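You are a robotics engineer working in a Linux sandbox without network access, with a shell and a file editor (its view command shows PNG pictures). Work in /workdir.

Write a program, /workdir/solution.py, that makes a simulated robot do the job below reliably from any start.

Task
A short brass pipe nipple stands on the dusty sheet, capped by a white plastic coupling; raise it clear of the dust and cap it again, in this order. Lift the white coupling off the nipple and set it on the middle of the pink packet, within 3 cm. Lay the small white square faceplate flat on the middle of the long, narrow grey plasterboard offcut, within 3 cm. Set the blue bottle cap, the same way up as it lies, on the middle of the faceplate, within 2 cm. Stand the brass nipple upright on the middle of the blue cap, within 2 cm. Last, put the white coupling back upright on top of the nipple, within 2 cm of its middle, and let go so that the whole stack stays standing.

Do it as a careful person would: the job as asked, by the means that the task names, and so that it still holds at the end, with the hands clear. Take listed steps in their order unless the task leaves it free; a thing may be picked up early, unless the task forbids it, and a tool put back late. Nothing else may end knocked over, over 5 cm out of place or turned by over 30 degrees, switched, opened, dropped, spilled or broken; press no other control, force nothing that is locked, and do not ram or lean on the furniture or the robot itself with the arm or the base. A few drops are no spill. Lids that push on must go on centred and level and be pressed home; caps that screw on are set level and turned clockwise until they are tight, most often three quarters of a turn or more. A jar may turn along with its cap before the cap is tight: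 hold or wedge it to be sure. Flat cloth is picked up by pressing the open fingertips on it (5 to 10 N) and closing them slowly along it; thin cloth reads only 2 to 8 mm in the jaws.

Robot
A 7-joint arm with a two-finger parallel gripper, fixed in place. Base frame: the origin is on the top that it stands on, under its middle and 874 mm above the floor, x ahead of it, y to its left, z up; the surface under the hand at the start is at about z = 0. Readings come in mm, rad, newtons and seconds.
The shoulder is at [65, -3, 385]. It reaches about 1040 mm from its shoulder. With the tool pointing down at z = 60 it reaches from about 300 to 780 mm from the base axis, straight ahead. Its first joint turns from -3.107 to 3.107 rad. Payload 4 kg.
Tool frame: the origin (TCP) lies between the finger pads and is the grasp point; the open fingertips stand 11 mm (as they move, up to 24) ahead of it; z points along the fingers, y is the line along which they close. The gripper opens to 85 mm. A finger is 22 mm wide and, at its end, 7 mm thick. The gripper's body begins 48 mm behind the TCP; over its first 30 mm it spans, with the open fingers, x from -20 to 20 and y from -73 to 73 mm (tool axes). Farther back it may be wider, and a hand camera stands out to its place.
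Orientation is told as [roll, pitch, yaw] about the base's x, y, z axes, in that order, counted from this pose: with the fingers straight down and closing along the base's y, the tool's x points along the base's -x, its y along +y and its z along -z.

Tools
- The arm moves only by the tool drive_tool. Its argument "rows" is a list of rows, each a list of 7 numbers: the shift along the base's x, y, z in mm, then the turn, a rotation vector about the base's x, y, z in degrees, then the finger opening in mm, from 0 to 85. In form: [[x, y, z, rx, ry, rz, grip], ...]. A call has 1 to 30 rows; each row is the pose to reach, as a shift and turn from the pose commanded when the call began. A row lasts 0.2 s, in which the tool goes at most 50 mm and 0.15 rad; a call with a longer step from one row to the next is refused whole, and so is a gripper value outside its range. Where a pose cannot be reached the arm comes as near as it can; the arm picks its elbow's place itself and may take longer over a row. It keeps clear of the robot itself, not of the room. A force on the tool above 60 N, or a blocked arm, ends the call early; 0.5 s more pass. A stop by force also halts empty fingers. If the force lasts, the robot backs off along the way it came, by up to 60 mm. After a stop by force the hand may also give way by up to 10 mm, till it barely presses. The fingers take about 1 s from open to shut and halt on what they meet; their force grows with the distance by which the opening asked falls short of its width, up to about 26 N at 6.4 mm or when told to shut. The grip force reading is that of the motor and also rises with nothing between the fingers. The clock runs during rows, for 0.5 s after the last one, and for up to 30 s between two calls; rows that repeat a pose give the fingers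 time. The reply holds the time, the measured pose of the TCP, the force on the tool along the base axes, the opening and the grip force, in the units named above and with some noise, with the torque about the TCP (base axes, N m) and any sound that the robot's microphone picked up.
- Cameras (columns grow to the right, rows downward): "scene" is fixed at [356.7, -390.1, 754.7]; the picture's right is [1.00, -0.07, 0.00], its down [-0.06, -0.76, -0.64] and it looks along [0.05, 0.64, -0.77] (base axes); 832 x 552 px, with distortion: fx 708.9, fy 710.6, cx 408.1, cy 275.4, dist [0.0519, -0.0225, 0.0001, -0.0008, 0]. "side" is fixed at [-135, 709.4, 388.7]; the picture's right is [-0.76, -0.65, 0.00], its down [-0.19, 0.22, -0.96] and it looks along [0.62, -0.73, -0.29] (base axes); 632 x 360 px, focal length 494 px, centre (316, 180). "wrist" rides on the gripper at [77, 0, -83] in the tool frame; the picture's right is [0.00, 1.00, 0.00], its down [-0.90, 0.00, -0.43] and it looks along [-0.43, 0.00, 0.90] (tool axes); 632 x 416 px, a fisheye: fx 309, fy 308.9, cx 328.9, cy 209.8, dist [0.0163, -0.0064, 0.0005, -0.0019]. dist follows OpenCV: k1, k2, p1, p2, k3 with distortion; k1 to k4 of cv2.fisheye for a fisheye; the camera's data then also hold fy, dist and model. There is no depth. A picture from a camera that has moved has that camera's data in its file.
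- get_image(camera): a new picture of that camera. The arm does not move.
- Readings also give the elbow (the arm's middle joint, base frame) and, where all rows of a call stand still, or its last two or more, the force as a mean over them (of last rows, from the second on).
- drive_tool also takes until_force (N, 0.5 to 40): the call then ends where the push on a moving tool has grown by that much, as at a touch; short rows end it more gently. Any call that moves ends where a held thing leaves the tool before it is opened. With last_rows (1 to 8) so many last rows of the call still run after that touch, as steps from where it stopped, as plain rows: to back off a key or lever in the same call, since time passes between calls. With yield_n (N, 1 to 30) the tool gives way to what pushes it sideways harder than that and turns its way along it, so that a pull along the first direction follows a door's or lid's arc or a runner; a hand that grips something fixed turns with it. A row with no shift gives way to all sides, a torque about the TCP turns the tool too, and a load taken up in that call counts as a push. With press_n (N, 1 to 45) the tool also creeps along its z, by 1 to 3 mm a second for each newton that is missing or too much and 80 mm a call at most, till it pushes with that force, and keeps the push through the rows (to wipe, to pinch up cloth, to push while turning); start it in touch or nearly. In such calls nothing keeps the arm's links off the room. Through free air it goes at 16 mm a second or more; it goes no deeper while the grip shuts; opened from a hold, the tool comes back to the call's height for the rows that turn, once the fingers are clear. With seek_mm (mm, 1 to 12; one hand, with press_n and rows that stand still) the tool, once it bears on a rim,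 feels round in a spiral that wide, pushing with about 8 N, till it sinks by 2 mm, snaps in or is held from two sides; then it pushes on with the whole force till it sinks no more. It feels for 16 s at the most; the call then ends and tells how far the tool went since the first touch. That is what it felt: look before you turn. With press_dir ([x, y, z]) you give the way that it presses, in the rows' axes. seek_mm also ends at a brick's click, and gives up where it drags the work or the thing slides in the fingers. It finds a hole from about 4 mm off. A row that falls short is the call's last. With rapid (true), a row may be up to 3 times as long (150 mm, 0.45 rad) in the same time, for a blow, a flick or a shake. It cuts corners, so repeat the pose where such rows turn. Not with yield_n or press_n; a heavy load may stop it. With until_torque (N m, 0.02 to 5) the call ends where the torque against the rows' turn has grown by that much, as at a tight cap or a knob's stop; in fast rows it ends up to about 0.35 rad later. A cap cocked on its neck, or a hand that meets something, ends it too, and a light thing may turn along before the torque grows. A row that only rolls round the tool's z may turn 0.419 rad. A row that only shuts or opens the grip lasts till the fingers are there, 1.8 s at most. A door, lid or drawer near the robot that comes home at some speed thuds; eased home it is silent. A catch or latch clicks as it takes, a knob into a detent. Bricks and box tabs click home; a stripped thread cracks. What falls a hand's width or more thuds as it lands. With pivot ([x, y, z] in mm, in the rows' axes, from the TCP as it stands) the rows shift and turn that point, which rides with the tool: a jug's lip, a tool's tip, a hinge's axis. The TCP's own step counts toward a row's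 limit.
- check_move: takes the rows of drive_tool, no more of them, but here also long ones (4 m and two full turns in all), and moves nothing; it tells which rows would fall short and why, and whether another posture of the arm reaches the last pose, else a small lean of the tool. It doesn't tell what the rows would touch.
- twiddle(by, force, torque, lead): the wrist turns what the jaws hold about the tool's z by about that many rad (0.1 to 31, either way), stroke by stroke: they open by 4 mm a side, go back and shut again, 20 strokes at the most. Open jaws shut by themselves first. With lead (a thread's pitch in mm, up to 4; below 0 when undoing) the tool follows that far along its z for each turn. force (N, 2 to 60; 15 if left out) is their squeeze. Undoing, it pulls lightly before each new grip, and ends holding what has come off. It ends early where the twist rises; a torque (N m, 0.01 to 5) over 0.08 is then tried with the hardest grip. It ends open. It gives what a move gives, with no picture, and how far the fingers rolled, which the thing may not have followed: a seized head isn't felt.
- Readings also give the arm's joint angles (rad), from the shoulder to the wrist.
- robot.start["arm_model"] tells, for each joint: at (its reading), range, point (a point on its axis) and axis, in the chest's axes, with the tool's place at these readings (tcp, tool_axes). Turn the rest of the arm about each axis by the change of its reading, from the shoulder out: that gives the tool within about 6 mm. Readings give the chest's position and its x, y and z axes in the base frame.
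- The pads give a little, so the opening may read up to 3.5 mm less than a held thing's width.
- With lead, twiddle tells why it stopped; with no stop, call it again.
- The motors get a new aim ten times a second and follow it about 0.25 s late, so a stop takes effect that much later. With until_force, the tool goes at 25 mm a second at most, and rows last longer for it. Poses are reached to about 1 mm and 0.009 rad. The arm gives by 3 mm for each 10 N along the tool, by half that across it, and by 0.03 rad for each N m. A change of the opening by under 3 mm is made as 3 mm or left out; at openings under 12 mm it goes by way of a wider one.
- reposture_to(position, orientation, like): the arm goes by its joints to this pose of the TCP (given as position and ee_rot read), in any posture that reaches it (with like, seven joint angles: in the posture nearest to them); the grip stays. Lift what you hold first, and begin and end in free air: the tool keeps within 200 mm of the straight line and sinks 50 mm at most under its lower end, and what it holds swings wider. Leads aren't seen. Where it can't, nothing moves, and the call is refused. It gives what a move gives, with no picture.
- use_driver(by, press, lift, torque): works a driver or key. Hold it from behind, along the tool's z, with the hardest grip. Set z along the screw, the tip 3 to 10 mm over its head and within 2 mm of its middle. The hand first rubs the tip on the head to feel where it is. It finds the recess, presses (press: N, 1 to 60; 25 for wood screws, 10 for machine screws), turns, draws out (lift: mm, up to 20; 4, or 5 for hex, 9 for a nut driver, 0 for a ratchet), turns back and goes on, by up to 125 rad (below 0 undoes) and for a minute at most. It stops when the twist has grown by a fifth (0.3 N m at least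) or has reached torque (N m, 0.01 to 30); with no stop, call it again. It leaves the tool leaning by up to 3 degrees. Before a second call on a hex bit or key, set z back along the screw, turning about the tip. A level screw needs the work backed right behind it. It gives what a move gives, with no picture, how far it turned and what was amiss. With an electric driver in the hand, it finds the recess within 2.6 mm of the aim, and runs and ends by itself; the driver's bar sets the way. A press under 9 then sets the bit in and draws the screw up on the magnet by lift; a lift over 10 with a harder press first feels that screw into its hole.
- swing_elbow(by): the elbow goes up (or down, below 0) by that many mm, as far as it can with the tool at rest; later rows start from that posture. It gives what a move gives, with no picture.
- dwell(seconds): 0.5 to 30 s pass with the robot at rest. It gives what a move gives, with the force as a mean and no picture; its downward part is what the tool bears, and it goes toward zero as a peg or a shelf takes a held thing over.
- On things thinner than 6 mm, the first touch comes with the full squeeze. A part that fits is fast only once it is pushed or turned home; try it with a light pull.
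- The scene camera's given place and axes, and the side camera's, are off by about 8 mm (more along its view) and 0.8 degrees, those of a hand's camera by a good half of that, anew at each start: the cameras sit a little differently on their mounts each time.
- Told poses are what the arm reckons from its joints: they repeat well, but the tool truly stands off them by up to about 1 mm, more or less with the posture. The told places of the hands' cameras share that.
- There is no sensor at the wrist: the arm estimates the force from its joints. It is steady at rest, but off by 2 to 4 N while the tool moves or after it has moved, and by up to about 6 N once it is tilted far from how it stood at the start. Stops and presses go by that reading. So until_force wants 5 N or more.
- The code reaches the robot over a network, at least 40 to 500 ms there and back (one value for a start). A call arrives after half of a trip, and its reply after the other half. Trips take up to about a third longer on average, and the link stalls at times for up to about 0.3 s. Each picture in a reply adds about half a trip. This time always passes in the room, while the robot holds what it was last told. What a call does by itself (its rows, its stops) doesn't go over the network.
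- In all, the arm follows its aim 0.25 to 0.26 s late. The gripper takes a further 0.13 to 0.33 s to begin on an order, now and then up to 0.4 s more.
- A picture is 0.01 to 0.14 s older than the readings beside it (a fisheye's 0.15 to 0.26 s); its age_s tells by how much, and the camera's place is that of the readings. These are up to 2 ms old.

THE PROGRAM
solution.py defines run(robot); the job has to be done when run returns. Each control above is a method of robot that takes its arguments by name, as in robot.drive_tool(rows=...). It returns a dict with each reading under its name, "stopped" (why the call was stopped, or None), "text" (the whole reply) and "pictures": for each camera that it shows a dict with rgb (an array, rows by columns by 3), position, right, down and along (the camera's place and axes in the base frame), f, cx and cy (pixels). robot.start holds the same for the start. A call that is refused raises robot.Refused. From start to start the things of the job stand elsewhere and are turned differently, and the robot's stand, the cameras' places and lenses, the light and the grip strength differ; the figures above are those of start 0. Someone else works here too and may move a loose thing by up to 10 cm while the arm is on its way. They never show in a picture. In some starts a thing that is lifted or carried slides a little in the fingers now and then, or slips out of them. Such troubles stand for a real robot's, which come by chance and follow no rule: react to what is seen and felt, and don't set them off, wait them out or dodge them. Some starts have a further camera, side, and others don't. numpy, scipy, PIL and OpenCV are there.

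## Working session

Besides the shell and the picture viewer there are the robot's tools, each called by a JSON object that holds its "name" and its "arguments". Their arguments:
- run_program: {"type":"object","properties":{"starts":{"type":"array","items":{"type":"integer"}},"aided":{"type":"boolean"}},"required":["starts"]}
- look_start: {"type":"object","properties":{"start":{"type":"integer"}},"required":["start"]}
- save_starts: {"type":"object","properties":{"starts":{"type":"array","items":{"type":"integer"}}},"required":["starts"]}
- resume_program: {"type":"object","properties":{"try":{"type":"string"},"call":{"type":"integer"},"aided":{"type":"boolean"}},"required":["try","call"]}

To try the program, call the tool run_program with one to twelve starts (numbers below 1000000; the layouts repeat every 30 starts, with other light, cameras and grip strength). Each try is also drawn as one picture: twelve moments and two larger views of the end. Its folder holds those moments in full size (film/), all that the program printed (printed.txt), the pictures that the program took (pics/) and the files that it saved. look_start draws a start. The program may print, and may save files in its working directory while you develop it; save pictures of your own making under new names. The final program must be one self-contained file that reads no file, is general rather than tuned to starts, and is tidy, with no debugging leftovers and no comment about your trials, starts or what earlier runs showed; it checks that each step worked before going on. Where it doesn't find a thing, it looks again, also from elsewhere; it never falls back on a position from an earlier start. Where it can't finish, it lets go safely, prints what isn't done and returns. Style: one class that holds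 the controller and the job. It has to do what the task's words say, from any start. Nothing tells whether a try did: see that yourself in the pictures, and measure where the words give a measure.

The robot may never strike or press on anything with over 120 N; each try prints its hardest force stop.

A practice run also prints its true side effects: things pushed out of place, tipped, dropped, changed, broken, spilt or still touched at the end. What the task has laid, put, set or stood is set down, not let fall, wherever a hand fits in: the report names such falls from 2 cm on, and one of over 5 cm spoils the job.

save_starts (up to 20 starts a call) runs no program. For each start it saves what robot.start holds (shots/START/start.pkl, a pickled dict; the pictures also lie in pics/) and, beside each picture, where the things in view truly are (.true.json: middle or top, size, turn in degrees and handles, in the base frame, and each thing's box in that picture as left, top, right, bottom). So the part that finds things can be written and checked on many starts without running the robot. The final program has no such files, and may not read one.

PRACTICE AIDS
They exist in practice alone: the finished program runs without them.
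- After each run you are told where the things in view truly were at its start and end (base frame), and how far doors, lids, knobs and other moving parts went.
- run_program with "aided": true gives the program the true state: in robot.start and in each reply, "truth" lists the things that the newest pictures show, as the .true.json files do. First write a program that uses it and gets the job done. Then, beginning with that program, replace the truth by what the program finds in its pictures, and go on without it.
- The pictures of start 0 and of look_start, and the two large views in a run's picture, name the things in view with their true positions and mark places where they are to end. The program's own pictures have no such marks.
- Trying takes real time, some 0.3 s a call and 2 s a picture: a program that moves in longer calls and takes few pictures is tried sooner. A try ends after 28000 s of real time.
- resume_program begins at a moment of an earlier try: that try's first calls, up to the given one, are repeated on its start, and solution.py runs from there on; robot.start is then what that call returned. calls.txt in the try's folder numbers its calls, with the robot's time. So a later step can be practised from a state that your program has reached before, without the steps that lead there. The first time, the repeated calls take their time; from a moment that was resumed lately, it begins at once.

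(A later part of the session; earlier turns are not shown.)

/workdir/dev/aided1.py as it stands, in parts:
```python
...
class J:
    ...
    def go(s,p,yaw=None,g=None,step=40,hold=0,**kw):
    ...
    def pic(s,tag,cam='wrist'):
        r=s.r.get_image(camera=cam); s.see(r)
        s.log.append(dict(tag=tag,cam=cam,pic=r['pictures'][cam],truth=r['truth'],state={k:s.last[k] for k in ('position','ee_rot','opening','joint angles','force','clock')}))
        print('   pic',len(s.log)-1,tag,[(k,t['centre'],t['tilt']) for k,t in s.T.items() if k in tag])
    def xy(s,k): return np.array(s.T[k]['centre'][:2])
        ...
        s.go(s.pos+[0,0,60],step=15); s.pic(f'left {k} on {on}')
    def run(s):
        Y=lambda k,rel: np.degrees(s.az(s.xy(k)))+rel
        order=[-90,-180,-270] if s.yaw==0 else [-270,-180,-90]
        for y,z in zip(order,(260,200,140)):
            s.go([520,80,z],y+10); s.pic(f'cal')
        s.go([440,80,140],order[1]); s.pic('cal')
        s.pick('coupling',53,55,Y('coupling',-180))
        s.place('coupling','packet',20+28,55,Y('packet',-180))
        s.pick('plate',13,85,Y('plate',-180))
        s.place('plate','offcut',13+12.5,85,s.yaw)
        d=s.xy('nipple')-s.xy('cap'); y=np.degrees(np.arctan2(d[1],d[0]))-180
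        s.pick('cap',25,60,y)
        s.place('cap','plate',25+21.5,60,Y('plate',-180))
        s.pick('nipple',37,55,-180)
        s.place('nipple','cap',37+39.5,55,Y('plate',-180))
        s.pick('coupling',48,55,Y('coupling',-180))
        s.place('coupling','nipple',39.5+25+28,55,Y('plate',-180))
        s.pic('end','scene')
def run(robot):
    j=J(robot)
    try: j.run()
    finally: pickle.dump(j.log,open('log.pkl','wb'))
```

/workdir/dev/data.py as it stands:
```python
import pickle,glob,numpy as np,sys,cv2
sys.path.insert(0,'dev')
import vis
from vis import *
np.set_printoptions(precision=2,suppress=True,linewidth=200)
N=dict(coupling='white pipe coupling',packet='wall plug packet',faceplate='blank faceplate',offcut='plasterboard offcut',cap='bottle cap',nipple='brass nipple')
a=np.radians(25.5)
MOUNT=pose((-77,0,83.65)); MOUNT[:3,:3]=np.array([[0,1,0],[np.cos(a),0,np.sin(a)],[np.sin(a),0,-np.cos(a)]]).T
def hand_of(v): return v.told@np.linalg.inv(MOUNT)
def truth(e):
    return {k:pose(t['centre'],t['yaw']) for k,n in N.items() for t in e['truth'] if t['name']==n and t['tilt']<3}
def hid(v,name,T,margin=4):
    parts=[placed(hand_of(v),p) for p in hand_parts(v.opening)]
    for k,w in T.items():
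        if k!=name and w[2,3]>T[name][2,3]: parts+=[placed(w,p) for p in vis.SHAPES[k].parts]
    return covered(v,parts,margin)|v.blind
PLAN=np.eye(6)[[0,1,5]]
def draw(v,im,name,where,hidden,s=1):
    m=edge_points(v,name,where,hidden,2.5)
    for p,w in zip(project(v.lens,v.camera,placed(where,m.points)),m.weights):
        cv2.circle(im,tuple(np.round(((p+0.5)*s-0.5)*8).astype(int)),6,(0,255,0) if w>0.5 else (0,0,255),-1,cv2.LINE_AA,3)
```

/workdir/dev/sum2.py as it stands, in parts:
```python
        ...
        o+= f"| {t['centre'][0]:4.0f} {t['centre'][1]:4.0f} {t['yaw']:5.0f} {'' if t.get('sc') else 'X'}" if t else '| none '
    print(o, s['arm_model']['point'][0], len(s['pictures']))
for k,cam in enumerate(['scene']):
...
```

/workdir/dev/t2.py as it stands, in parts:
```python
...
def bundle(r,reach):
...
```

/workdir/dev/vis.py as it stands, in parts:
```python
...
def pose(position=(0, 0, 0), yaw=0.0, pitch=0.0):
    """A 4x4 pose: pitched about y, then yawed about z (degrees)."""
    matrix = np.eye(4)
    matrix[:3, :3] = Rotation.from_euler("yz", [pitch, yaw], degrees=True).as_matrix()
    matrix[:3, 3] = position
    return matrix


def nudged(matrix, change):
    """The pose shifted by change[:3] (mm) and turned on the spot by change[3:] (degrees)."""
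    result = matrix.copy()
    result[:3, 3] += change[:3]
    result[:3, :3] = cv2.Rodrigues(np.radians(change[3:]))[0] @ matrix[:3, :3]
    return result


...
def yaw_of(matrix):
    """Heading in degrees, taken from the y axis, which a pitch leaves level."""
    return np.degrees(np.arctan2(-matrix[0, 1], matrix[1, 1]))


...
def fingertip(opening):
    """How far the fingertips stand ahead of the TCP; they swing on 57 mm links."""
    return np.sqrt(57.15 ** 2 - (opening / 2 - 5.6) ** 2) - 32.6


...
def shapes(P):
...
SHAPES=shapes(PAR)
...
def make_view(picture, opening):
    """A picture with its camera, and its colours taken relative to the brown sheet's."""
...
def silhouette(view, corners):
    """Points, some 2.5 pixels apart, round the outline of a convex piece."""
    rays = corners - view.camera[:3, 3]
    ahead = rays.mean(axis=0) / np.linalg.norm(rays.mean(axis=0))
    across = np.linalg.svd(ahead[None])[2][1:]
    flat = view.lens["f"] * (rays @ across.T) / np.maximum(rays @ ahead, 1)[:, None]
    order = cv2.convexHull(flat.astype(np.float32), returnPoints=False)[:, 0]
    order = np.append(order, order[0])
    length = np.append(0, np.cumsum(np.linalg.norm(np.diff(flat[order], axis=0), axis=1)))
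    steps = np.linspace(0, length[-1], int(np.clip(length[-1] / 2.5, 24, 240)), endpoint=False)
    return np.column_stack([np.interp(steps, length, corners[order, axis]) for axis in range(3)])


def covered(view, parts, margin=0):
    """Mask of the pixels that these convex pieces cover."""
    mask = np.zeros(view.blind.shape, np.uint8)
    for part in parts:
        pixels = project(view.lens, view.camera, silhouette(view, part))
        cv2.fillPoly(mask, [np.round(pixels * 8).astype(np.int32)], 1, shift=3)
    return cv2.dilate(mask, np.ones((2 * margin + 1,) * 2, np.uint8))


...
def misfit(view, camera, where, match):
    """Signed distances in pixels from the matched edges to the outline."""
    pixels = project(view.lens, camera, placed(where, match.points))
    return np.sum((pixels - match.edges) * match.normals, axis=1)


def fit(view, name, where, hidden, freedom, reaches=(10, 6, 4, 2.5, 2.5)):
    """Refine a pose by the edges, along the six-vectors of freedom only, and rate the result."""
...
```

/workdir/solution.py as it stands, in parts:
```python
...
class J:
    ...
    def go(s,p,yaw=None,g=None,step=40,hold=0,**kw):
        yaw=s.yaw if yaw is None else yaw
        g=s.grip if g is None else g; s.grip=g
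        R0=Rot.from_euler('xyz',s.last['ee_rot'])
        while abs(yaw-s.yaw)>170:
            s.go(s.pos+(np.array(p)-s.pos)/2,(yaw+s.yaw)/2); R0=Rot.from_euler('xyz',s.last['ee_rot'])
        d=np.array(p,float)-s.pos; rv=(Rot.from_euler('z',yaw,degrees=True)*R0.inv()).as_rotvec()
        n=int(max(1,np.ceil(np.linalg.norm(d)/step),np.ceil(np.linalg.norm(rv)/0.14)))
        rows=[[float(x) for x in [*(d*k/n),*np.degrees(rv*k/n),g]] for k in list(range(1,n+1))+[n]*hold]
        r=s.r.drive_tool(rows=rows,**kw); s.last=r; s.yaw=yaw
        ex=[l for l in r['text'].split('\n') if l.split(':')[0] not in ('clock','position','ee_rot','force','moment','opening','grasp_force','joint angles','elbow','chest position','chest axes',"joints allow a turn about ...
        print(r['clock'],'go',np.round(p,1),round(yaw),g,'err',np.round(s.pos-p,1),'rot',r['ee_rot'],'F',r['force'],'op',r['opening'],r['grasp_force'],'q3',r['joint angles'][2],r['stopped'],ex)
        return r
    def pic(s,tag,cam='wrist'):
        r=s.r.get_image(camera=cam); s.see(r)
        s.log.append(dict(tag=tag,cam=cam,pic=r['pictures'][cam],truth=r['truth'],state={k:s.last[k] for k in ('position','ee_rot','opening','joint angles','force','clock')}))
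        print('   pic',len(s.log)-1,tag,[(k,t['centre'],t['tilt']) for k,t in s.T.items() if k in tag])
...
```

```bash
cd /workdir; python3 - <<'E'
s=open('dev/aided1.py').read()
i=s.index('    def run(s):'); j=s.index('def run(robot)')
new='''    def raw(s,rows,**kw):
        r=s.r.drive_tool(rows=[[float(x) for x in q] for q in rows],**kw); s.last=r
        print('raw',np.round(rows[-1],2).tolist(),len(rows),r['position'],r['ee_rot'],r['force'],r['joint angles'],r['stopped'] and r['stopped'][:40])
    def run(s):
        c=s.xy('plate'); y=-170
        s.go([*c,200],-90); s.go([*c,110],y); s.pic('a')
        s.go([*(s.xy('plate')+[-30,0]),60],y); s.pic('m0'); s.pic('m1'); s.r.dwell(seconds=1); s.pic('m2')
        s.go([*(s.xy('plate')+[0,20]),80],y,hold=1); s.pic('n0'); s.pic('n1'); s.r.dwell(seconds=1); s.pic('n2')
        s.go([*(s.xy('plate')+[-30,0]),60],y,hold=2); s.pic('o0'); s.pic('o1')
        for d in [(0,0,0)]*2+[(0.3,0,0)]*5+[(0,-0.3,0)]*5+[(0,0,-1)]*6+[(0,0,0)]*2:
            s.raw([[*d,0,0,0,85]]*2); s.pic('s')
        s.go([560,130,60],y)
        for g in (85,60,40,26):
            s.go([560,130,32],y,g,hold=4); s.raw([[0,0,-k,0,0,0,g] for k in range(1,26)],until_force=6); s.raw([[0,0,0,0,0,0,g]]*3)
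        s.go([560,130,60],y)
'''
open('solution.py','w').write(s[:i]+new+s[j:].replace('j=J(robot)','import sys; sys.stdout=open("out.txt","w",buffering=1); j=J(robot)'))
E
```

```text
(no output)
```

{"name": "run_program", "arguments": {"starts": [1], "aided": true}}

```text
start 1: the program ran to its end; ended at 74 s after 70 calls; force stops 0; side effects: none; picture: runs/006_start1/film.png
truly, at the start (base frame, mm): white pipe coupling middle [750.0, 220.0, 44.0], turned 180.0 degrees; wall plug packet middle [643.0, -28.0, 10.0], turned 173.0 degrees; blank faceplate middle [444.0, 68.0, 5.0], turned -57.0 degrees; plasterboard offcut middle [480.0, 220.0, 6.0], turned 180.0 degrees; bottle cap middle [650.0, 98.0, 9.0], turned 176.0 degrees; brass nipple middle [750.0, 220.0, 20.0], turned 180.0 degrees; red-tipped batten middle [400.0, 412.0, 29.0], turned -159.0 degrees; plaster flake middle [240.0, 19.0, 3.0], turned -113.0 degrees; plaster flake middle [160.0, 120.0, 3.0], turned -71.0 degrees
truly, at the end (base frame, mm): white pipe coupling middle [750.0, 220.0, 44.0], turned 180.0 degrees; wall plug packet middle [643.0, -28.0, 10.0], turned 173.0 degrees; blank faceplate middle [444.0, 68.0, 5.0], turned -57.0 degrees; plasterboard offcut middle [480.0, 221.0, 6.0], turned -179.0 degrees; bottle cap middle [650.0, 98.0, 9.0], turned 176.0 degrees; brass nipple middle [750.0, 220.0, 20.0], turned 180.0 degrees; red-tipped batten middle [400.0, 412.0, 29.0], turned -159.0 degrees; plaster flake middle [240.0, 19.0, 3.0], turned -113.0 degrees; work gloves middle [903.0, 40.0, 13.0], turned 0.0 degrees; plaster flake middle [160.0, 120.0, 3.0], turned -71.0 degrees
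```

```bash
cd /workdir; grep -v pic runs/006_start1/out.txt | cut -c1-170 | tail -34 | sed 's/raw //; s/None//'; cat > dev/t3.py <<'E'
from data import *
D,P=pickle.load(open('dev/bundle.pkl','rb')); vis.SHAPES.update(shapes(P))
log=pickle.load(open('runs/006_start1/log.pkl','rb'))
for e in log:
    v=make_view(e['pic'],85); v.camera=v.told@nudged(np.eye(4),D['runs/004_start1']); T=truth(e)
    f=fit(v,'faceplate',pose((444,68,4.5),-57),hid(v,'faceplate',T),np.eye(6)[[0,1,2,5]])
    H=hand_of(v)
    print(e['tag'],H[:3,3],H[:3,3]-e['state']['position'],np.degrees(H[:2,2]),'plate',f.pose[:3,3],'%.2f %.2f'%(yaw_of(f.pose),f.error))
E
python3 dev/t3.py
```

```text
[0, 0, 0, 0, 0, 0, 85] 2 [414.0, 67.5, 59.8] [0.0, -0.002, -2.969] [0.3, 1.7, -0.6] [0.283, 0.799, 0.134, 2.155, -0.464, 0.215, 0.44] 
[0, 0, 0, 0, 0, 0, 85] 2 [414.0, 67.5, 59.8] [0.0, -0.002, -2.969] [0.4, 1.8, -0.5] [0.283, 0.799, 0.134, 2.155, -0.464, 0.215, 0.44] 
[0.3, 0.0, 0.0, 0.0, 0.0, 0.0, 85.0] 2 [414.0, 67.5, 59.8] [0.0, -0.002, -2.969] [0.4, 1.9, -0.5] [0.283, 0.799, 0.134, 2.155, -0.464, 0.215, 0.44] 
[0.3, 0.0, 0.0, 0.0, 0.0, 0.0, 85.0] 2 [415.1, 67.9, 60.0] [0.0, -0.002, -2.969] [-0.2, 1.9, -0.7] [0.284, 0.801, 0.136, 2.152, -0.464, 0.218, 0.438] 
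[0.3, 0.0, 0.0, 0.0, 0.0, 0.0, 85.0] 2 [415.1, 67.8, 60.0] [0.0, -0.002, -2.969] [-0.4, 1.9, -0.7] [0.284, 0.801, 0.136, 2.152, -0.464, 0.218, 0.438] 
[0.3, 0.0, 0.0, 0.0, 0.0, 0.0, 85.0] 2 [415.0, 67.8, 60.0] [0.0, -0.002, -2.969] [-0.3, 2.0, -0.6] [0.284, 0.801, 0.136, 2.152, -0.464, 0.218, 0.438] 
[0.3, 0.0, 0.0, 0.0, 0.0, 0.0, 85.0] 2 [415.7, 66.9, 59.8] [0.0, -0.002, -2.969] [-0.3, 2.3, -0.2] [0.283, 0.801, 0.136, 2.152, -0.463, 0.218, 0.44] 
[0.0, -0.3, 0.0, 0.0, 0.0, 0.0, 85.0] 2 [415.6, 66.9, 59.8] [0.0, -0.002, -2.969] [-0.3, 2.4, -0.2] [0.283, 0.801, 0.136, 2.152, -0.463, 0.218, 0.44] 
[0.0, -0.3, 0.0, 0.0, 0.0, 0.0, 85.0] 2 [415.6, 66.9, 59.8] [0.0, -0.002, -2.969] [-0.2, 2.3, -0.1] [0.283, 0.801, 0.136, 2.152, -0.463, 0.218, 0.44] 
[0.0, -0.3, 0.0, 0.0, 0.0, 0.0, 85.0] 2 [415.6, 66.9, 59.8] [0.0, -0.002, -2.969] [-0.3, 2.3, -0.1] [0.283, 0.801, 0.136, 2.152, -0.463, 0.218, 0.44] 
[0.0, -0.3, 0.0, 0.0, 0.0, 0.0, 85.0] 2 [415.9, 66.0, 59.9] [0.0, -0.002, -2.969] [-0.4, 2.4, 0.1] [0.279, 0.801, 0.136, 2.15, -0.463, 0.22, 0.442] 
[0.0, -0.3, 0.0, 0.0, 0.0, 0.0, 85.0] 2 [415.9, 66.0, 59.9] [0.0, -0.002, -2.969] [-0.4, 2.5, 0.0] [0.279, 0.801, 0.136, 2.15, -0.463, 0.22, 0.442] 
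[0, 0, -1, 0, 0, 0, 85] 2 [415.7, 65.9, 58.7] [0.0, -0.004, -2.969] [-0.5, 2.1, -0.3] [0.278, 0.805, 0.134, 2.15, -0.463, 0.216, 0.442] 
[0, 0, -1, 0, 0, 0, 85] 2 [416.0, 66.0, 57.7] [0.0, -0.004, -2.969] [-0.5, 2.2, 0.4] [0.278, 0.806, 0.133, 2.15, -0.463, 0.213, 0.443] 
[0, 0, -1, 0, 0, 0, 85] 2 [416.0, 66.1, 56.7] [0.0, -0.004, -2.969] [-0.1, 2.6, 0.0] [0.276, 0.81, 0.131, 2.15, -0.464, 0.211, 0.443] 
[0, 0, -1, 0, 0, 0, 85] 2 [415.9, 66.2, 55.9] [0.0, -0.004, -2.969] [0.1, 2.3, -0.5] [0.274, 0.812, 0.129, 2.15, -0.464, 0.208, 0.443] 
[0, 0, -1, 0, 0, 0, 85] 2 [415.9, 66.0, 54.9] [0.0, -0.004, -2.969] [-0.3, 2.3, -0.6] [0.272, 0.815, 0.127, 2.149, -0.464, 0.206, 0.445] 
[0, 0, -1, 0, 0, 0, 85] 2 [416.1, 66.0, 53.9] [0.0, -0.004, -2.969] [-0.4, 1.6, -0.8] [0.271, 0.819, 0.126, 2.149, -0.464, 0.202, 0.445] 
[0, 0, 0, 0, 0, 0, 85] 2 [416.2, 66.1, 53.9] [0.0, -0.002, -2.969] [-0.5, 1.6, -0.9] [0.271, 0.817, 0.126, 2.149, -0.464, 0.202, 0.445] 
[0, 0, 0, 0, 0, 0, 85] 2 [416.1, 66.1, 53.9] [0.0, -0.002, -2.969] [-0.5, 1.5, -1.0] [0.271, 0.819, 0.126, 2.149, -0.464, 0.202, 0.445] 
44.5 go [560 130  60] -170 85 err [-0.5  0.1 -0.6] rot [0.002, -0.002, -2.962] F [0.1, 1.8, -0.8] op 85.2 0.1 q3 0.304  []
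46.2 go [560 130  32] -170 85 err [ 0.2 -0.3  0.6] rot [0.0, 0.002, -2.963] F [-1.0, 0.9, -0.9] op 85.2 0.0 q3 0.278  []
[0, 0, -25, 0, 0, 0, 85] 25 [559.9, 129.8, 11.1] [0.0, 0.002, -2.962] [-0.5, 1.2, 1.2] [0.41, 1.056, 0.26, 1.599, -0.447, 0.545, 0.288] stopped in row 25: the force o
[0, 0, 0, 0, 0, 0, 85] 3 [560.1, 129.8, 11.2] [0.0, 0.002, -2.963] [-0.4, 1.3, 0.9] [0.408, 1.056, 0.26, 1.599, -0.447, 0.543, 0.288] 
55.0 go [560 130  32] -170 60 err [ 0.3 -0.2 -0.8] rot [0.0, 0.002, -2.972] F [-0.8, 0.3, 0.1] op 60.5 0.1 q3 0.276  []
[0, 0, -25, 0, 0, 0, 60] 25 [560.0, 130.1, 18.9] [0.0, 0.002, -2.972] [-0.6, 1.4, 0.5] [0.414, 1.04, 0.265, 1.602, -0.44, 0.557, 0.274] stopped in row 17: the force o
[0, 0, 0, 0, 0, 0, 60] 3 [560.1, 130.2, 18.9] [0.0, 0.002, -2.972] [-0.6, 1.4, 0.1] [0.414, 1.04, 0.265, 1.602, -0.442, 0.557, 0.274] 
62.0 go [560 130  32] -170 40 err [ 0.1 -0.6 -0.3] rot [0.0, 0.002, -2.972] F [-1.8, 0.9, -0.1] op 40.5 0.1 q3 0.274  []
[0, 0, -25, 0, 0, 0, 40] 25 [559.9, 129.8, 22.3] [0.0, 0.002, -2.964] [-2.2, 1.5, 0.0] [0.412, 1.031, 0.264, 1.604, -0.431, 0.562, 0.276] stopped in row 14: the force
[0, 0, 0, 0, 0, 0, 40] 3 [560.1, 129.9, 22.3] [0.0, 0.002, -2.964] [-2.0, 1.6, -0.4] [0.412, 1.031, 0.264, 1.604, -0.431, 0.562, 0.276] 
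68.5 go [560 130  32] -170 26 err [-0.4 -0.3 -0.4] rot [0.0, 0.002, -2.972] F [-1.2, 1.5, -0.1] op 26.5 0.0 q3 0.271  []
[0, 0, -25, 0, 0, 0, 26] 25 [559.4, 129.7, 23.8] [0.0, 0.0, -2.972] [-0.9, 0.7, 0.5] [0.412, 1.03, 0.265, 1.606, -0.431, 0.564, 0.267] stopped in row 13: the force on
[0, 0, 0, 0, 0, 0, 26] 3 [559.6, 129.8, 23.8] [0.0, 0.002, -2.972] [-0.9, 0.8, 0.4] [0.412, 1.03, 0.265, 1.606, -0.431, 0.564, 0.267] 
73.9 go [560 130  60] -170 26 err [ 0.4 -0.2  0.1] rot [0.0, 0.003, -2.964] F [-0.8, 1.0, 0.8] op 26.5 0.0 q3 0.286  []
a [443.28  69.17 110.11] [-0.62  0.67  0.11] [0.18 0.12] plate [444.08  68.05   4.73] -56.71 0.16
m0 [413.74  68.66  59.8 ] [-0.66  0.26 -0.1 ] [-0.27 -0.01] plate [443.87  67.59   4.6 ] -56.87 0.11
m1 [413.79  68.68  59.85] [-0.61  0.28 -0.05] [-0.3  -0.04] plate [444.15  67.54   4.35] -56.86 0.11
m2 [413.77  68.66  59.76] [-0.63  0.26 -0.14] [-0.29 -0.03] plate [444.11  67.56   4.35] -56.87 0.11
n0 [443.09  88.84  79.73] [-0.31  0.54 -0.37] [0.11 0.12] plate [443.88  67.78   4.28] -56.91 0.12
n1 [442.88  88.76  79.73] [-0.52  0.46 -0.37] [0.11 0.12] plate [443.9   67.86   4.38] -56.91 0.13
n2 [443.    88.76  79.71] [-0.4   0.46 -0.39] [0.1  0.12] plate [444.02  67.92   4.34] -56.90 0.13
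o0 [413.59  67.96  60.02] [-0.51  0.46  0.12] [0.11 0.11] plate [443.87  67.75   4.54] -56.88 0.11
o1 [413.58  67.96  60.03] [-0.52  0.46  0.13] [0.12 0.11] plate [444.    67.76   4.59] -56.85 0.10
s [413.59  67.96  60.02] [-0.41  0.46  0.22] [0.11 0.11] plate [443.97  67.77   4.57] -56.86 0.11
s [413.59  67.96  60.02] [-0.41  0.46  0.22] [0.11 0.11] plate [443.96  67.75   4.56] -56.86 0.11
s [413.59  67.96  60.02] [-0.41  0.46  0.22] [0.11 0.11] plate [443.96  67.76   4.58] -56.85 0.11
s [414.57  68.26  59.84] [-0.53  0.36 -0.16] [0.12 0.12] plate [443.97  67.57   4.45] -56.89 0.10
s [414.58  68.27  59.93] [-0.52  0.47 -0.07] [0.12 0.12] plate [443.99  67.6    4.49] -56.90 0.11
s [414.69  68.27  59.93] [-0.31  0.47 -0.07] [0.11 0.12] plate [444.12  67.6    4.5 ] -56.91 0.11
s [415.18  67.49  59.73] [-0.52  0.59 -0.07] [0.12 0.11] plate [444.17  67.79   4.36] -56.89 0.10
s [415.18  67.49  59.73] [-0.42  0.59 -0.07] [0.11 0.11] plate [444.22  67.76   4.33] -56.89 0.10
s [415.08  67.49  59.73] [-0.52  0.59 -0.07] [0.11 0.11] plate [444.14  67.76   4.35] -56.90 0.11
s [415.18  67.49  59.73] [-0.42  0.59 -0.07] [0.11 0.11] plate [444.23  67.77   4.35] -56.89 0.10
s [415.37  66.73  59.75] [-0.53  0.73 -0.15] [0.13 0.13] plate [443.93  67.9    4.42] -56.88 0.11
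s [415.37  66.72  59.75] [-0.53  0.72 -0.15] [0.13 0.13] plate [443.97  67.91   4.42] -56.88 0.11
s [415.35  66.58  58.75] [-0.35  0.68  0.05] [0.13 0.12] plate [444.02  67.77   4.56] -56.90 0.11
s [415.48  66.56  57.74] [-0.52  0.56  0.04] [0.12 0.11] plate [444.11  67.73   4.52] -56.88 0.11
s [415.39  66.66  56.92] [-0.61  0.56  0.22] [0.11 0.12] plate [444.04  67.81   4.74] -56.89 0.11
s [415.29  66.55  55.73] [-0.61  0.35 -0.17] [0.11 0.12] plate [443.92  67.7    4.54] -56.88 0.11
s [415.28  66.7   54.73] [-0.62  0.7  -0.17] [0.12 0.1 ] plate [443.87  67.86   4.52] -56.87 0.10
s [415.68  66.76  53.63] [-0.42  0.76 -0.27] [0.12 0.12] plate [444.25  67.88   4.41] -56.86 0.11
s [415.69  66.76  53.72] [-0.51  0.66 -0.18] [0.11 0.12] plate [444.22  67.87   4.46] -56.85 0.11
s [415.69  66.76  53.72] [-0.41  0.66 -0.18] [0.11 0.12] plate [444.24  67.88   4.47] -56.86 0.11
```

```bash
cd /workdir; cat > dev/main.py <<'E'
"""Uncap a brass nipple, stack offcut, faceplate, bottle cap and nipple, and cap it again.

Everything is found with the hand camera, by fitting each thing's outline to the picture's edges.
Poses are 4x4 matrices in the base frame (mm). A thing's frame lies at its middle with z up. The
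hand's frame lies at the TCP with z up the fingers, y along their closing and the camera at -x.
"""
from itertools import combinations, product
from types import SimpleNamespace as Record

import cv2
import numpy as np
from scipy.ndimage import map_coordinates
from scipy.optimize import least_squares
from scipy.spatial.transform import Rotation


# ---------------------------------------------------------------------------------- geometry

def pose(position=(0, 0, 0), yaw=0.0, pitch=0.0, roll=0.0):
    """A pose from a position and angles in degrees."""
    matrix = np.eye(4)
    matrix[:3, :3] = Rotation.from_euler("xyz", [roll, pitch, yaw], degrees=True).as_matrix()
    matrix[:3, 3] = position
    return matrix


def nudged(matrix, change):
    """The pose shifted by change[:3] and turned on the spot by change[3:] (degrees)."""
    result = shifted(matrix, change[:3])
    result[:3, :3] = cv2.Rodrigues(np.radians(change[3:]))[0] @ matrix[:3, :3]
    return result


def shifted(matrix, shift):
    result = matrix.copy()
    result[:3, 3] += shift
    return result


def placed(matrix, points):
    return np.asarray(points) @ matrix[:3, :3].T + matrix[:3, 3]


def yaw_of(matrix):
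    """Heading in degrees, taken from the y axis, which a pitch leaves level."""
    return np.degrees(np.arctan2(-matrix[0, 1], matrix[1, 1]))


def tilt_of(matrix):
    return np.degrees(np.arccos(np.clip(matrix[2, 2], -1, 1)))


def apart(first, second):
    """Level distance between two poses."""
    return np.linalg.norm(first[:2, 3] - second[:2, 3])


def wrapped(angle, period=360.0):
    return (angle + period / 2) % period - period / 2


def ramp(values, low, high):
    return np.clip((values - low) / (high - low), 0, 1)


def ring(radius, z, corners=48):
    angle = np.arange(corners) * 2 * np.pi / corners
    return np.column_stack([radius * np.cos(angle), radius * np.sin(angle), np.full(corners, z)])


def prism(radius, half_height, corners=48):
    return np.vstack([ring(radius, -half_height, corners), ring(radius, half_height, corners)])


def oblong(half_x, half_y, z, rounding=0.0):
    points = placed(pose(yaw=11.25), ring(rounding, z, 16))
    signs = np.repeat([[1, 1], [-1, 1], [-1, -1], [1, -1]], 4, axis=0)
    points[:, :2] += signs * [half_x - rounding, half_y - rounding]
    return points


def block(xs, ys, zs):
    return np.array(list(product(xs, ys, zs)), float)


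def fingertip(opening):
    """How far the fingertips stand ahead of the TCP; they swing on 57 mm links."""
    return np.sqrt(57.15 ** 2 - (opening / 2 - 5.6) ** 2) - 32.7


def gripper_parts(opening):
    """Convex pieces that enclose the fingers and the palm, in the hand's frame."""
    inner, tip = opening / 2, -fingertip(opening)
    side = [block((-11, 11), (inner, inner + 7.5), (tip, tip + 38)),
            np.vstack([block((-11, 11), (inner + 7, inner + 11), (tip + 6,)),
                       block((-14, 14), (inner + 6, inner + 22), (tip + 44,))]),
            np.vstack([block((-18, 18), (inner + 3, inner + 30), (tip + 40,)),
                       block((-20, 20), (10, min(73, inner + 58)), (62,))])]
    return side + [part * [1, -1, 1] for part in side] + [block((-20, 20), (-45, 45), (50, 78))]


def wireframe(parts):
    """Points along all lines between the corners of each piece."""
    return np.vstack([np.linspace(a, b, int(np.linalg.norm(b - a) / 10) + 2)
                      for part in parts for a, b in combinations(part, 2)])


# ---------------------------------------------------------------------------------- the job

# half: half sizes of the upright thing. seat: height over its middle at which it bears another.
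# symmetry: turn in degrees after which it looks the same (0: round). bore: radius of its hole.
# width: what the jaws read on it. lip: how far over its foot the fingertips hold it.
SHAPES = {
    "coupling": Record(colour="pale", half=(16, 16, 19), seat=19, symmetry=0, bore=12.05,
                       width=32, lip=4, parts=[prism(15.9, 19), prism(16.7, 2.9)]),
    "nipple": Record(colour="brass", half=(13, 13, 20), seat=5, symmetry=60, bore=7.2,
                     width=26, lip=3, parts=[prism(10.45, 19.8), prism(14.7, 5.3, 6)]),
    "cap": Record(colour="blue", half=(20, 20, 9), seat=9, symmetry=0, bore=None, width=40, lip=1.5,
                  parts=[np.vstack([ring(20.15, -9), ring(20.15, 7), ring(18.9, 9)])]),
    "faceplate": Record(colour="pale", half=(41, 41, 4.5), seat=4.5, symmetry=90, bore=None,
                        width=82, lip=0,
                        parts=[np.vstack([oblong(41.1, 41.1, -3.2, 3.5), oblong(40.9, 40.9, 2.1, 3.5)])]),
    "offcut": Record(colour="pale", half=(80, 35, 6.25), seat=6.25, symmetry=180, bore=None,
                     parts=[oblong(80, 35.1, 5.2)]),
    "packet": Record(colour="pink", half=(75, 30, 10), seat=10, symmetry=180, bore=None,
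                     parts=[np.vstack([oblong(75.2, 28.7, -0.7), oblong(55, 23, 6.5)])]),
}
# What goes on what, and how near the middle the program wants it (mm).
UNCAP = ("coupling", "packet", 15)
STACK = [("faceplate", "offcut", 15), ("cap", "faceplate", 12), ("nipple", "cap", 9),
         ("coupling", "nipple", 5)]

WRIST_PARTS = [block((-100, -55), (-22, 22), (62, 110)), block((-40, 55), (-42, 42), (80, 140)),
               block((-85, 48), (-48, 48), (140, 200))]
UP = np.array([0.0, 0.0, 1.0])
SLIDE, SLIDE_AND_RISE, TUMBLE = np.eye(6)[[0, 1, 5]], np.eye(6)[[0, 1, 2, 5]], np.eye(6)
EDGE_CHANNELS = {"pale": (0.15, 0.25, 0.6), "pink": (1.0, -2.0, 1.0), "blue": (-1.3, 0.0, 1.0),
                 "brass": (1.3, 0.0, -1.3), "bore": (-1.0, -1.0, 0.0)}
SURE, FAIR = 0.8, 0.62      # outline scores: no need to search on; good enough to act on
MAP_CELL, MAP_SIZE = 4.0, 600
CLUTTER_HEIGHT = 28.0       # assumed for whatever is neither sheet nor a thing of the job
CARRY_GAP = 16.0            # things are carried low, so that a slip does no harm
TOUCH = 6.5                 # newtons
MAX_MOVES = 18


def foot_of(name, where):
    return placed(where, (0, 0, -SHAPES[name].half[2]))


def seat_of(name, where):
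    return placed(where, (0, 0, SHAPES[name].seat))


def solid(name, where):
    return [placed(where, part) for part in SHAPES[name].parts]


def box_of(name):
    return block(*[(-half, half) for half in SHAPES[name].half])


def top_of(name, where):
    return placed(where, box_of(name))[:, 2].max()


# ---------------------------------------------------------------------------------- pictures

def read_colours(rgb):
    """The picture relative to the brown sheet's colour, and each pixel's likeness to each class."""
    smooth = cv2.GaussianBlur(rgb.astype(np.float32), (0, 0), 0.7) + 8
    logs = np.log(cv2.GaussianBlur(smooth, (0, 0), 0.8))
    red, blue = logs[..., 0] - logs[..., 1], logs[..., 2] - logs[..., 1]
    brown = (red - blue > 0.17) & (red - blue < 0.55) & (red > 0.03) & (blue < -0.04)
    sheet = np.median(logs[brown] if brown.any() else logs.reshape(-1, 3), axis=0)
    logs = logs - sheet
    red, blue, light = logs[..., 0] - logs[..., 1], logs[..., 2] - logs[..., 1], logs[..., 1]
    return smooth / np.exp(sheet), {
        "pale": ramp(blue - red, 0.08, 0.16) * ramp(blue - red, 0.55, 0.4)
        * ramp(red + blue, 0.3, 0.15) * ramp(light, -0.15, 0.1),
        "pink": ramp(red + blue, 0.2, 0.35) * ramp(red, -0.02, 0.06),
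        "blue": ramp(blue - red, 0.4, 0.55),
        "brass": ramp(red - blue, 0.15, 0.35),
        "sheet": ramp(np.hypot(red, blue), 0.16, 0.1) * ramp(light, 0.42, 0.3)}


def project(lens, camera, points):
    """Pixels (column, row) of points, for a camera at that pose."""
    x, y, z = np.moveaxis((points - camera[:3, 3]) @ camera[:3, :3], -1, 0)
    k = lens.get("dist", np.zeros(5))
    radius = np.maximum(np.hypot(x, y), 1e-9)
    angle = np.minimum(np.arctan2(radius, z), 1.5)
    if lens.get("model") == "fisheye":
        s = angle ** 2
        gain = angle * (1 + s * (k[0] + s * (k[1] + s * (k[2] + s * k[3])))) / radius
    else:
        s = np.minimum(np.tan(angle) ** 2, 2)
        gain = np.tan(angle) * (1 + s * (k[0] + s * (k[1] + s * k[4]))) / radius
    return np.stack([lens["cx"] + lens["f"] * gain * x,
                     lens["cy"] + lens.get("fy", lens["f"]) * gain * y], axis=-1)


def silhouette(view, corners):
    """Points, some 2.5 pixels apart, round the outline of a convex piece."""
    rays = corners - view.camera[:3, 3]
    ahead = rays.mean(axis=0) / np.linalg.norm(rays.mean(axis=0))
    across = np.linalg.svd(ahead[None])[2][1:]
    flat = view.lens["f"] * (rays @ across.T) / np.maximum(rays @ ahead, 1)[:, None]
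    order = cv2.convexHull(flat.astype(np.float32), returnPoints=False)[:, 0]
    order = np.append(order, order[0])
    length = np.append(0, np.cumsum(np.linalg.norm(np.diff(flat[order], axis=0), axis=1)))
    steps = np.linspace(0, length[-1], int(np.clip(length[-1] / 2.5, 24, 240)), endpoint=False)
    return np.column_stack([np.interp(steps, length, corners[order, axis]) for axis in range(3)])


def covered(view, parts, margin=0):
    """Mask of the pixels that these convex pieces cover."""
    mask = np.zeros(view.rgb.shape[:2], np.uint8)
    for part in parts:
        if (part.mean(axis=0) - view.camera[:3, 3]) @ view.camera[:3, 2] > 0:
            pixels = project(view.lens, view.camera, silhouette(view, part))
            cv2.fillPoly(mask, [np.round(pixels * 8).astype(np.int32)], 1, shift=3)
    return cv2.dilate(mask, np.ones((2 * margin + 1,) * 2, np.uint8))


def sample(image, pixels, outside=0.0, order=1):
    return map_coordinates(image, [pixels[..., 1], pixels[..., 0]], order=order, cval=outside)


def visible_outline(view, name, where, hidden):
    """The visible stretches of a thing's outline and of the rim of its bore, and their share."""
    shape = SHAPES[name]
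    loops = [(silhouette(view, part), shape.colour) for part in solid(name, where)]
    outlines = [project(view.lens, view.camera, loop).astype(np.float32) for loop, _ in loops]
    eye = placed(np.linalg.inv(where), view.camera[:3, 3])
    if shape.bore and abs(eye[2]) - shape.half[2] > 0.4 * np.hypot(eye[0], eye[1]):
        loops.append((placed(where, ring(shape.bore, np.sign(eye[2]) * shape.half[2])), "bore"))
    stretches, total = [], 0
    for index, (loop, colour) in enumerate(loops):
        pixels = project(view.lens, view.camera, loop)
        tangents = np.roll(pixels, -1, axis=0) - np.roll(pixels, 1, axis=0)
        normals = tangents[:, ::-1] * [1, -1] / (np.linalg.norm(tangents, axis=1)[:, None] + 1e-9)
        normals *= np.sign(np.sum(normals * (pixels - pixels.mean(axis=0))))
        free = np.ones(len(loop), bool)
        for other, outline in enumerate(outlines):
            if other != index and colour != "bore":
                free &= [cv2.pointPolygonTest(outline, tuple(pixel), False) < 0 for pixel in pixels]
        total += free.sum()
        free &= sample(hidden, pixels, outside=1, order=0) == 0
        stretches.append((loop[free], pixels[free], normals[free], colour))
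    return stretches, sum(len(stretch[0]) for stretch in stretches) / max(total, 1)


def match_edges(view, name, where, hidden, reach):
    """Pair a thing's outline with the picture's edges within reach pixels, weighted by contrast."""
    stretches, visible = visible_outline(view, name, where, hidden)
    offsets = np.arange(-reach - 1, reach + 1.01, 0.5)
    nearness = np.exp(-0.5 * (offsets[2:-2] / (0.8 * reach)) ** 2)
    found = []
    for points, pixels, normals, colour in stretches:
        lines = pixels[:, None] + offsets[:, None] * normals[:, None]
        profiles = sample(view.channels[colour], lines, outside=np.nan)
        falls = np.nan_to_num(profiles[:, :-2] - profiles[:, 2:])
        if colour == "pale":  # in the shade a white thing may be darker than what is behind it
            falls = np.maximum(falls, -0.4 * falls)
        falls[sample(hidden, lines[:, 1:-1], outside=1, order=0) > 0] = 0
        peaks = (falls[:, 1:-1] >= falls[:, :-2]) & (falls[:, 1:-1] > falls[:, 2:])
        best = 1 + np.argmax(np.where(peaks, falls[:, 1:-1] * nearness, -1), axis=1)
        rows = np.arange(len(best))
        before, peak, after = (falls[rows, best + step] for step in (-1, 0, 1))
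        fine = np.clip(0.5 * (after - before) / np.maximum(2 * peak - before - after, 1e-6), -1, 1)
        edges = pixels + (offsets[best + 1] + 0.5 * fine)[:, None] * normals
        found.append((points, normals, edges, ramp(peak, 0.025, 0.08) * peaks[rows, best - 1]))
    points, normals, edges, weights = (np.concatenate(column) for column in zip(*found))
    return Record(points=placed(np.linalg.inv(where), points), normals=normals, edges=edges,
                  weights=weights, visible=visible)


def misfit(lens, camera, where, match):
    """Signed distances in pixels from the matched edges to the outline."""
    pixels = project(lens, camera, placed(where, match.points))
    return np.sum((pixels - match.edges) * match.normals, axis=1)


def fit(view, name, where, hidden, freedom, reaches=(10, 6, 4, 2.5, 2.5)):
    """Refine a pose by the edges, along the six-vectors of freedom only, and score it (0 to 1)."""
    for reach in reaches:
        match = match_edges(view, name, where, hidden, reach)
        if match.weights.sum() < 10:
            return Record(pose=where, score=0.0, match=match)
        errors = misfit(view.lens, view.camera, where, match)
        slopes = np.column_stack([misfit(view.lens, view.camera, nudged(where, 0.1 * way), match)
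                                  - errors for way in freedom]) / 0.1
        change = np.zeros(len(freedom))
        for scale in (1.0, 0.5, 0.25, 0.2):
            weights = match.weights / (1 + ((errors + slopes @ change) / (scale * reach)) ** 2)
            normal = slopes.T @ (weights[:, None] * slopes) + 0.3 * np.eye(len(freedom))
            change = -np.linalg.solve(normal, slopes.T @ (weights * errors))
        where = nudged(where, change @ freedom)
    match = match_edges(view, name, where, hidden, 2.5)
    inside = (covered(view, solid(name, where)) > 0) & (hidden == 0)
    if match.weights.sum() < 10 or not inside.any():
        return Record(pose=where, score=0.0, match=match)
    errors = np.abs(misfit(view.lens, view.camera, where, match))
    support = np.mean(match.weights * ramp(errors, 2.0, 0.5))
    colour = view.colours[SHAPES[name].colour][inside].mean()
    return Record(pose=where, score=support * ramp(colour, 0.15, 0.5), match=match)


def best_of(results):
    return max(results, key=lambda result: result.score, default=Record(score=0.0))


def candidates(view, name, hidden, centre, span):
    """Likely poses of a thing: where its footprint best matches its colour, seen from above."""
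    shape = SHAPES[name]
    angular = shape.symmetry > 60
    cell = 3.0 if angular else 2.0
    axis = np.arange(-span, span + cell, cell)
    x, y = np.meshgrid(centre[0] + axis, centre[1] + axis)
    pixels = project(view.lens, view.camera, np.dstack([x, y, np.full_like(x, centre[2])]))
    evidence = (2 * view.colours[shape.colour] - 1) * (hidden == 0)
    plan = cv2.remap(evidence.astype(np.float32), pixels.astype(np.float32), None, cv2.INTER_LINEAR)
    size = int(np.hypot(*shape.half[:2]) / cell) + 7
    u, v = np.meshgrid(*[np.arange(-size, size + 1) * cell] * 2)
    yaws = np.arange(0, shape.symmetry, 7.5) if angular else [0.0]
    scores = []
    for yaw in np.radians(yaws):
        along, across = u * np.cos(yaw) + v * np.sin(yaw), v * np.cos(yaw) - u * np.sin(yaw)
        beyond = (np.maximum(abs(along) - shape.half[0], abs(across) - shape.half[1]) if angular
                  else np.hypot(u, v) - shape.half[0] - 3)
        core, rim = beyond < -2, (beyond > 2) & (beyond < 11)
        kernel = (core / core.sum() - rim / rim.sum()) / 2
        scores.append(cv2.filter2D(plan, -1, kernel, borderType=cv2.BORDER_CONSTANT))
    score, turn = np.max(scores, axis=0), np.argmax(scores, axis=0)
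    poses = []
    while len(poses) < 5 and score.max() > 0.25:
        at = np.unravel_index(np.argmax(score), score.shape)
        poses.append(pose((x[at], y[at], centre[2]), yaws[turn[at]]))
        score[np.hypot(x - x[at], y - y[at]) < 0.8 * shape.half[1]] = 0
    return poses


def cells(points):
    """Index of the height map's cell (row, column) under each point."""
    index = np.clip(np.round(points[..., :2] / MAP_CELL).astype(int) + MAP_SIZE // 2, 0, MAP_SIZE - 1)
    return index[..., 1], index[..., 0]


def widened(heights, margin):
    size = 2 * int(round(margin / MAP_CELL)) + 1
    return cv2.dilate(heights, cv2.getStructuringElement(cv2.MORPH_ELLIPSE, (size, size)))


def gap(points, heights):
    """The least height of the points over the height map."""
    return np.min(points[..., 2] - heights[cells(points)], axis=-1)


# ---------------------------------------------------------------------------------- the robot

class Stacker:
    """Controller and job. A RuntimeError is a mishap to recover from; a LookupError ends the job."""

    def __init__(self, robot):
        self.robot = robot
        self.reading = robot.start
        self.grip = 85.0
        self.things = {}            # name -> pose, as last seen
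        self.last_seen = {}         # name -> position, kept when a thing goes missing
        self.set_down = set()       # (name, base) pairs that the hand has set down and checked
        self.held = None            # name of the thing in the fingers
        self.in_hand = None         # its pose in the hand's frame
        self.clutter = np.zeros((MAP_SIZE, MAP_SIZE), np.float32)
        self.calibrated = False

        self.told_mount = np.linalg.inv(self.hand) @ self.told_camera(robot.start["pictures"]["wrist"])
        self.mount = self.told_mount
        joints = np.array(robot.start["arm_model"]["point"]) + robot.start["chest position"]
        self.shoulder = np.append(joints[0, :2], joints[1, 2])
        self.reach = np.linalg.norm(joints[3] - joints[1]) + np.linalg.norm(joints[5] - joints[3])
        self.wrist = placed(np.linalg.inv(self.hand), joints[5])

    # ------------------------------------------------------------------ moving

    @property
    def hand(self):
        roll, pitch, yaw = np.degrees(self.reading["ee_rot"])
        return pose(self.reading["position"], yaw, pitch, roll)

    def azimuth(self, position):
        return np.degrees(np.arctan2(position[1] - self.shoulder[1], position[0] - self.shoulder[0]))

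    def twist(self, hand):
        """Turn of the hand in degrees from the middle of the last joint's range."""
        return wrapped(yaw_of(hand) - self.azimuth(hand[:3, 3]) + 180)

    def stretch(self, hand):
        """How much of the arm's reach is left over at that pose, in mm."""
        return self.reach - np.linalg.norm(placed(hand, self.wrist) - self.shoulder)

    def awkwardness(self, hand):
        """A cost that grows toward the ends of the wrist's turn and of the arm's reach."""
        twist = abs(self.twist(hand))
        spare = min(self.stretch(hand), self.stretch(shifted(hand, 90 * UP)))
        return (0.02 * twist + 0.5 * max(twist - 105, 0) + 0.2 * max(25 - spare, 0)
                + 1000 * (spare < 4 or twist > 160))

    def drive(self, rows, **options):
        """Run rows (shift and turn); tell whether a touch ended them; raise on any other stop."""
        rows = [[float(value) for value in row] + [float(self.grip)] for row in rows]
        self.reading = self.robot.drive_tool(rows=rows, **options)
        stopped = self.reading["stopped"] or ""
        if self.held and ("left the tool" in stopped or not self.holding()):
            name, self.held = self.held, None
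            self.last_seen[name] = (self.hand @ self.in_hand)[:3, 3]
            raise RuntimeError(f"the {name} slipped out of the fingers")
        if stopped and not (options and "as much as was asked" in stopped):
            raise RuntimeError(f"the arm was stopped: {stopped}")
        return bool(stopped)

    def holding(self):
        return self.reading["opening"] > self.grip + 1.2 and self.reading["grasp_force"] > 5

    def shift(self, vector, step=10.0, **options):
        """Move straight by a vector, step mm a row, without turning."""
        count = int(np.clip(np.ceil(np.linalg.norm(vector) / step), 1, 29))
        shares = np.minimum(np.arange(1, count + 2) / count, 1)
        return self.drive([[*(share * np.asarray(vector)), 0, 0, 0] for share in shares], **options)

    def set_grip(self, opening):
        self.grip = opening
        self.drive([[0] * 6] * 3)

    def coordinates(self, hand):
        """Position, yaw, pitch and roll, with the yaw counted the way the last joint can turn."""
        roll, pitch, _ = Rotation.from_matrix(hand[:3, :3]).as_euler("xyz", degrees=True)
        yaw = self.azimuth(hand[:3, 3]) - 180 + self.twist(hand)
        return np.array([*hand[:3, 3], yaw, pitch, roll])

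    def present_coordinates(self):
        """The hand's coordinates now, with the yaw on the side to which the wrist is wound."""
        now, joints = self.coordinates(self.hand), np.degrees(self.reading["joint angles"])
        if abs(self.twist(self.hand)) > 135:
            wound = self.azimuth(now) - 180 + joints[6]
            now[3] = wound + wrapped(now[3] - wound)
        return now

    def follow(self, path):
        """Follow a path of coordinates smoothly, gently if a thing is held."""
        steps = np.abs(np.diff(path, axis=0))
        pace = np.maximum(np.linalg.norm(steps[:, :3], axis=1) / (20 if self.held else 40),
                          np.linalg.norm(steps[:, 3:], axis=1) / 7.5)
        clock = np.append(0, np.cumsum(pace + 1e-6))
        ease = np.minimum(np.arange(1, int(np.ceil(clock[-1])) + 4) / 3, 1)
        ticks = np.cumsum(np.minimum(ease, ease[::-1]))
        ticks *= clock[-1] / ticks[-1]
        stations = np.column_stack([np.interp(ticks, clock, column) for column in path.T])
        poses = [pose(station[:3], *station[3:]) for station in stations]
        for part in np.array_split(np.arange(len(poses)), -(-len(poses) // 23)):
            start = self.hand
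            rows = [[*(poses[i][:3, 3] - start[:3, 3]), *Rotation.from_matrix(
                poses[i][:3, :3] @ start[:3, :3].T).as_rotvec(degrees=True)] for i in part]
            self.drive(rows + rows[-1:] * (2 if part[-1] == len(poses) - 1 else 0))
            if np.linalg.norm(self.hand[:3, 3] - poses[part[-1]][:3, 3]) > 6 or "out of reach" in self.reading["text"]:
                raise RuntimeError("the arm fell short of its path")

    def go(self, hand):
        """Move straight to a pose of the hand."""
        self.follow(np.array([self.present_coordinates(), self.coordinates(hand)]))

    def settle(self, hand, point, tolerance):
        """Correct in small steps till that point of the hand is over where the pose would put it."""
        for _ in range(10):
            error = placed(hand, point) - placed(self.hand, point)
            if np.linalg.norm(error[:2]) < tolerance and abs(error[2]) < 1.2:
                return
            self.shift(0.6 * error)

    # ------------------------------------------------------------------ keeping clear

    def heights(self, without=None):
        """Map of how high things stand over the sheet."""
        heights = self.clutter.copy()
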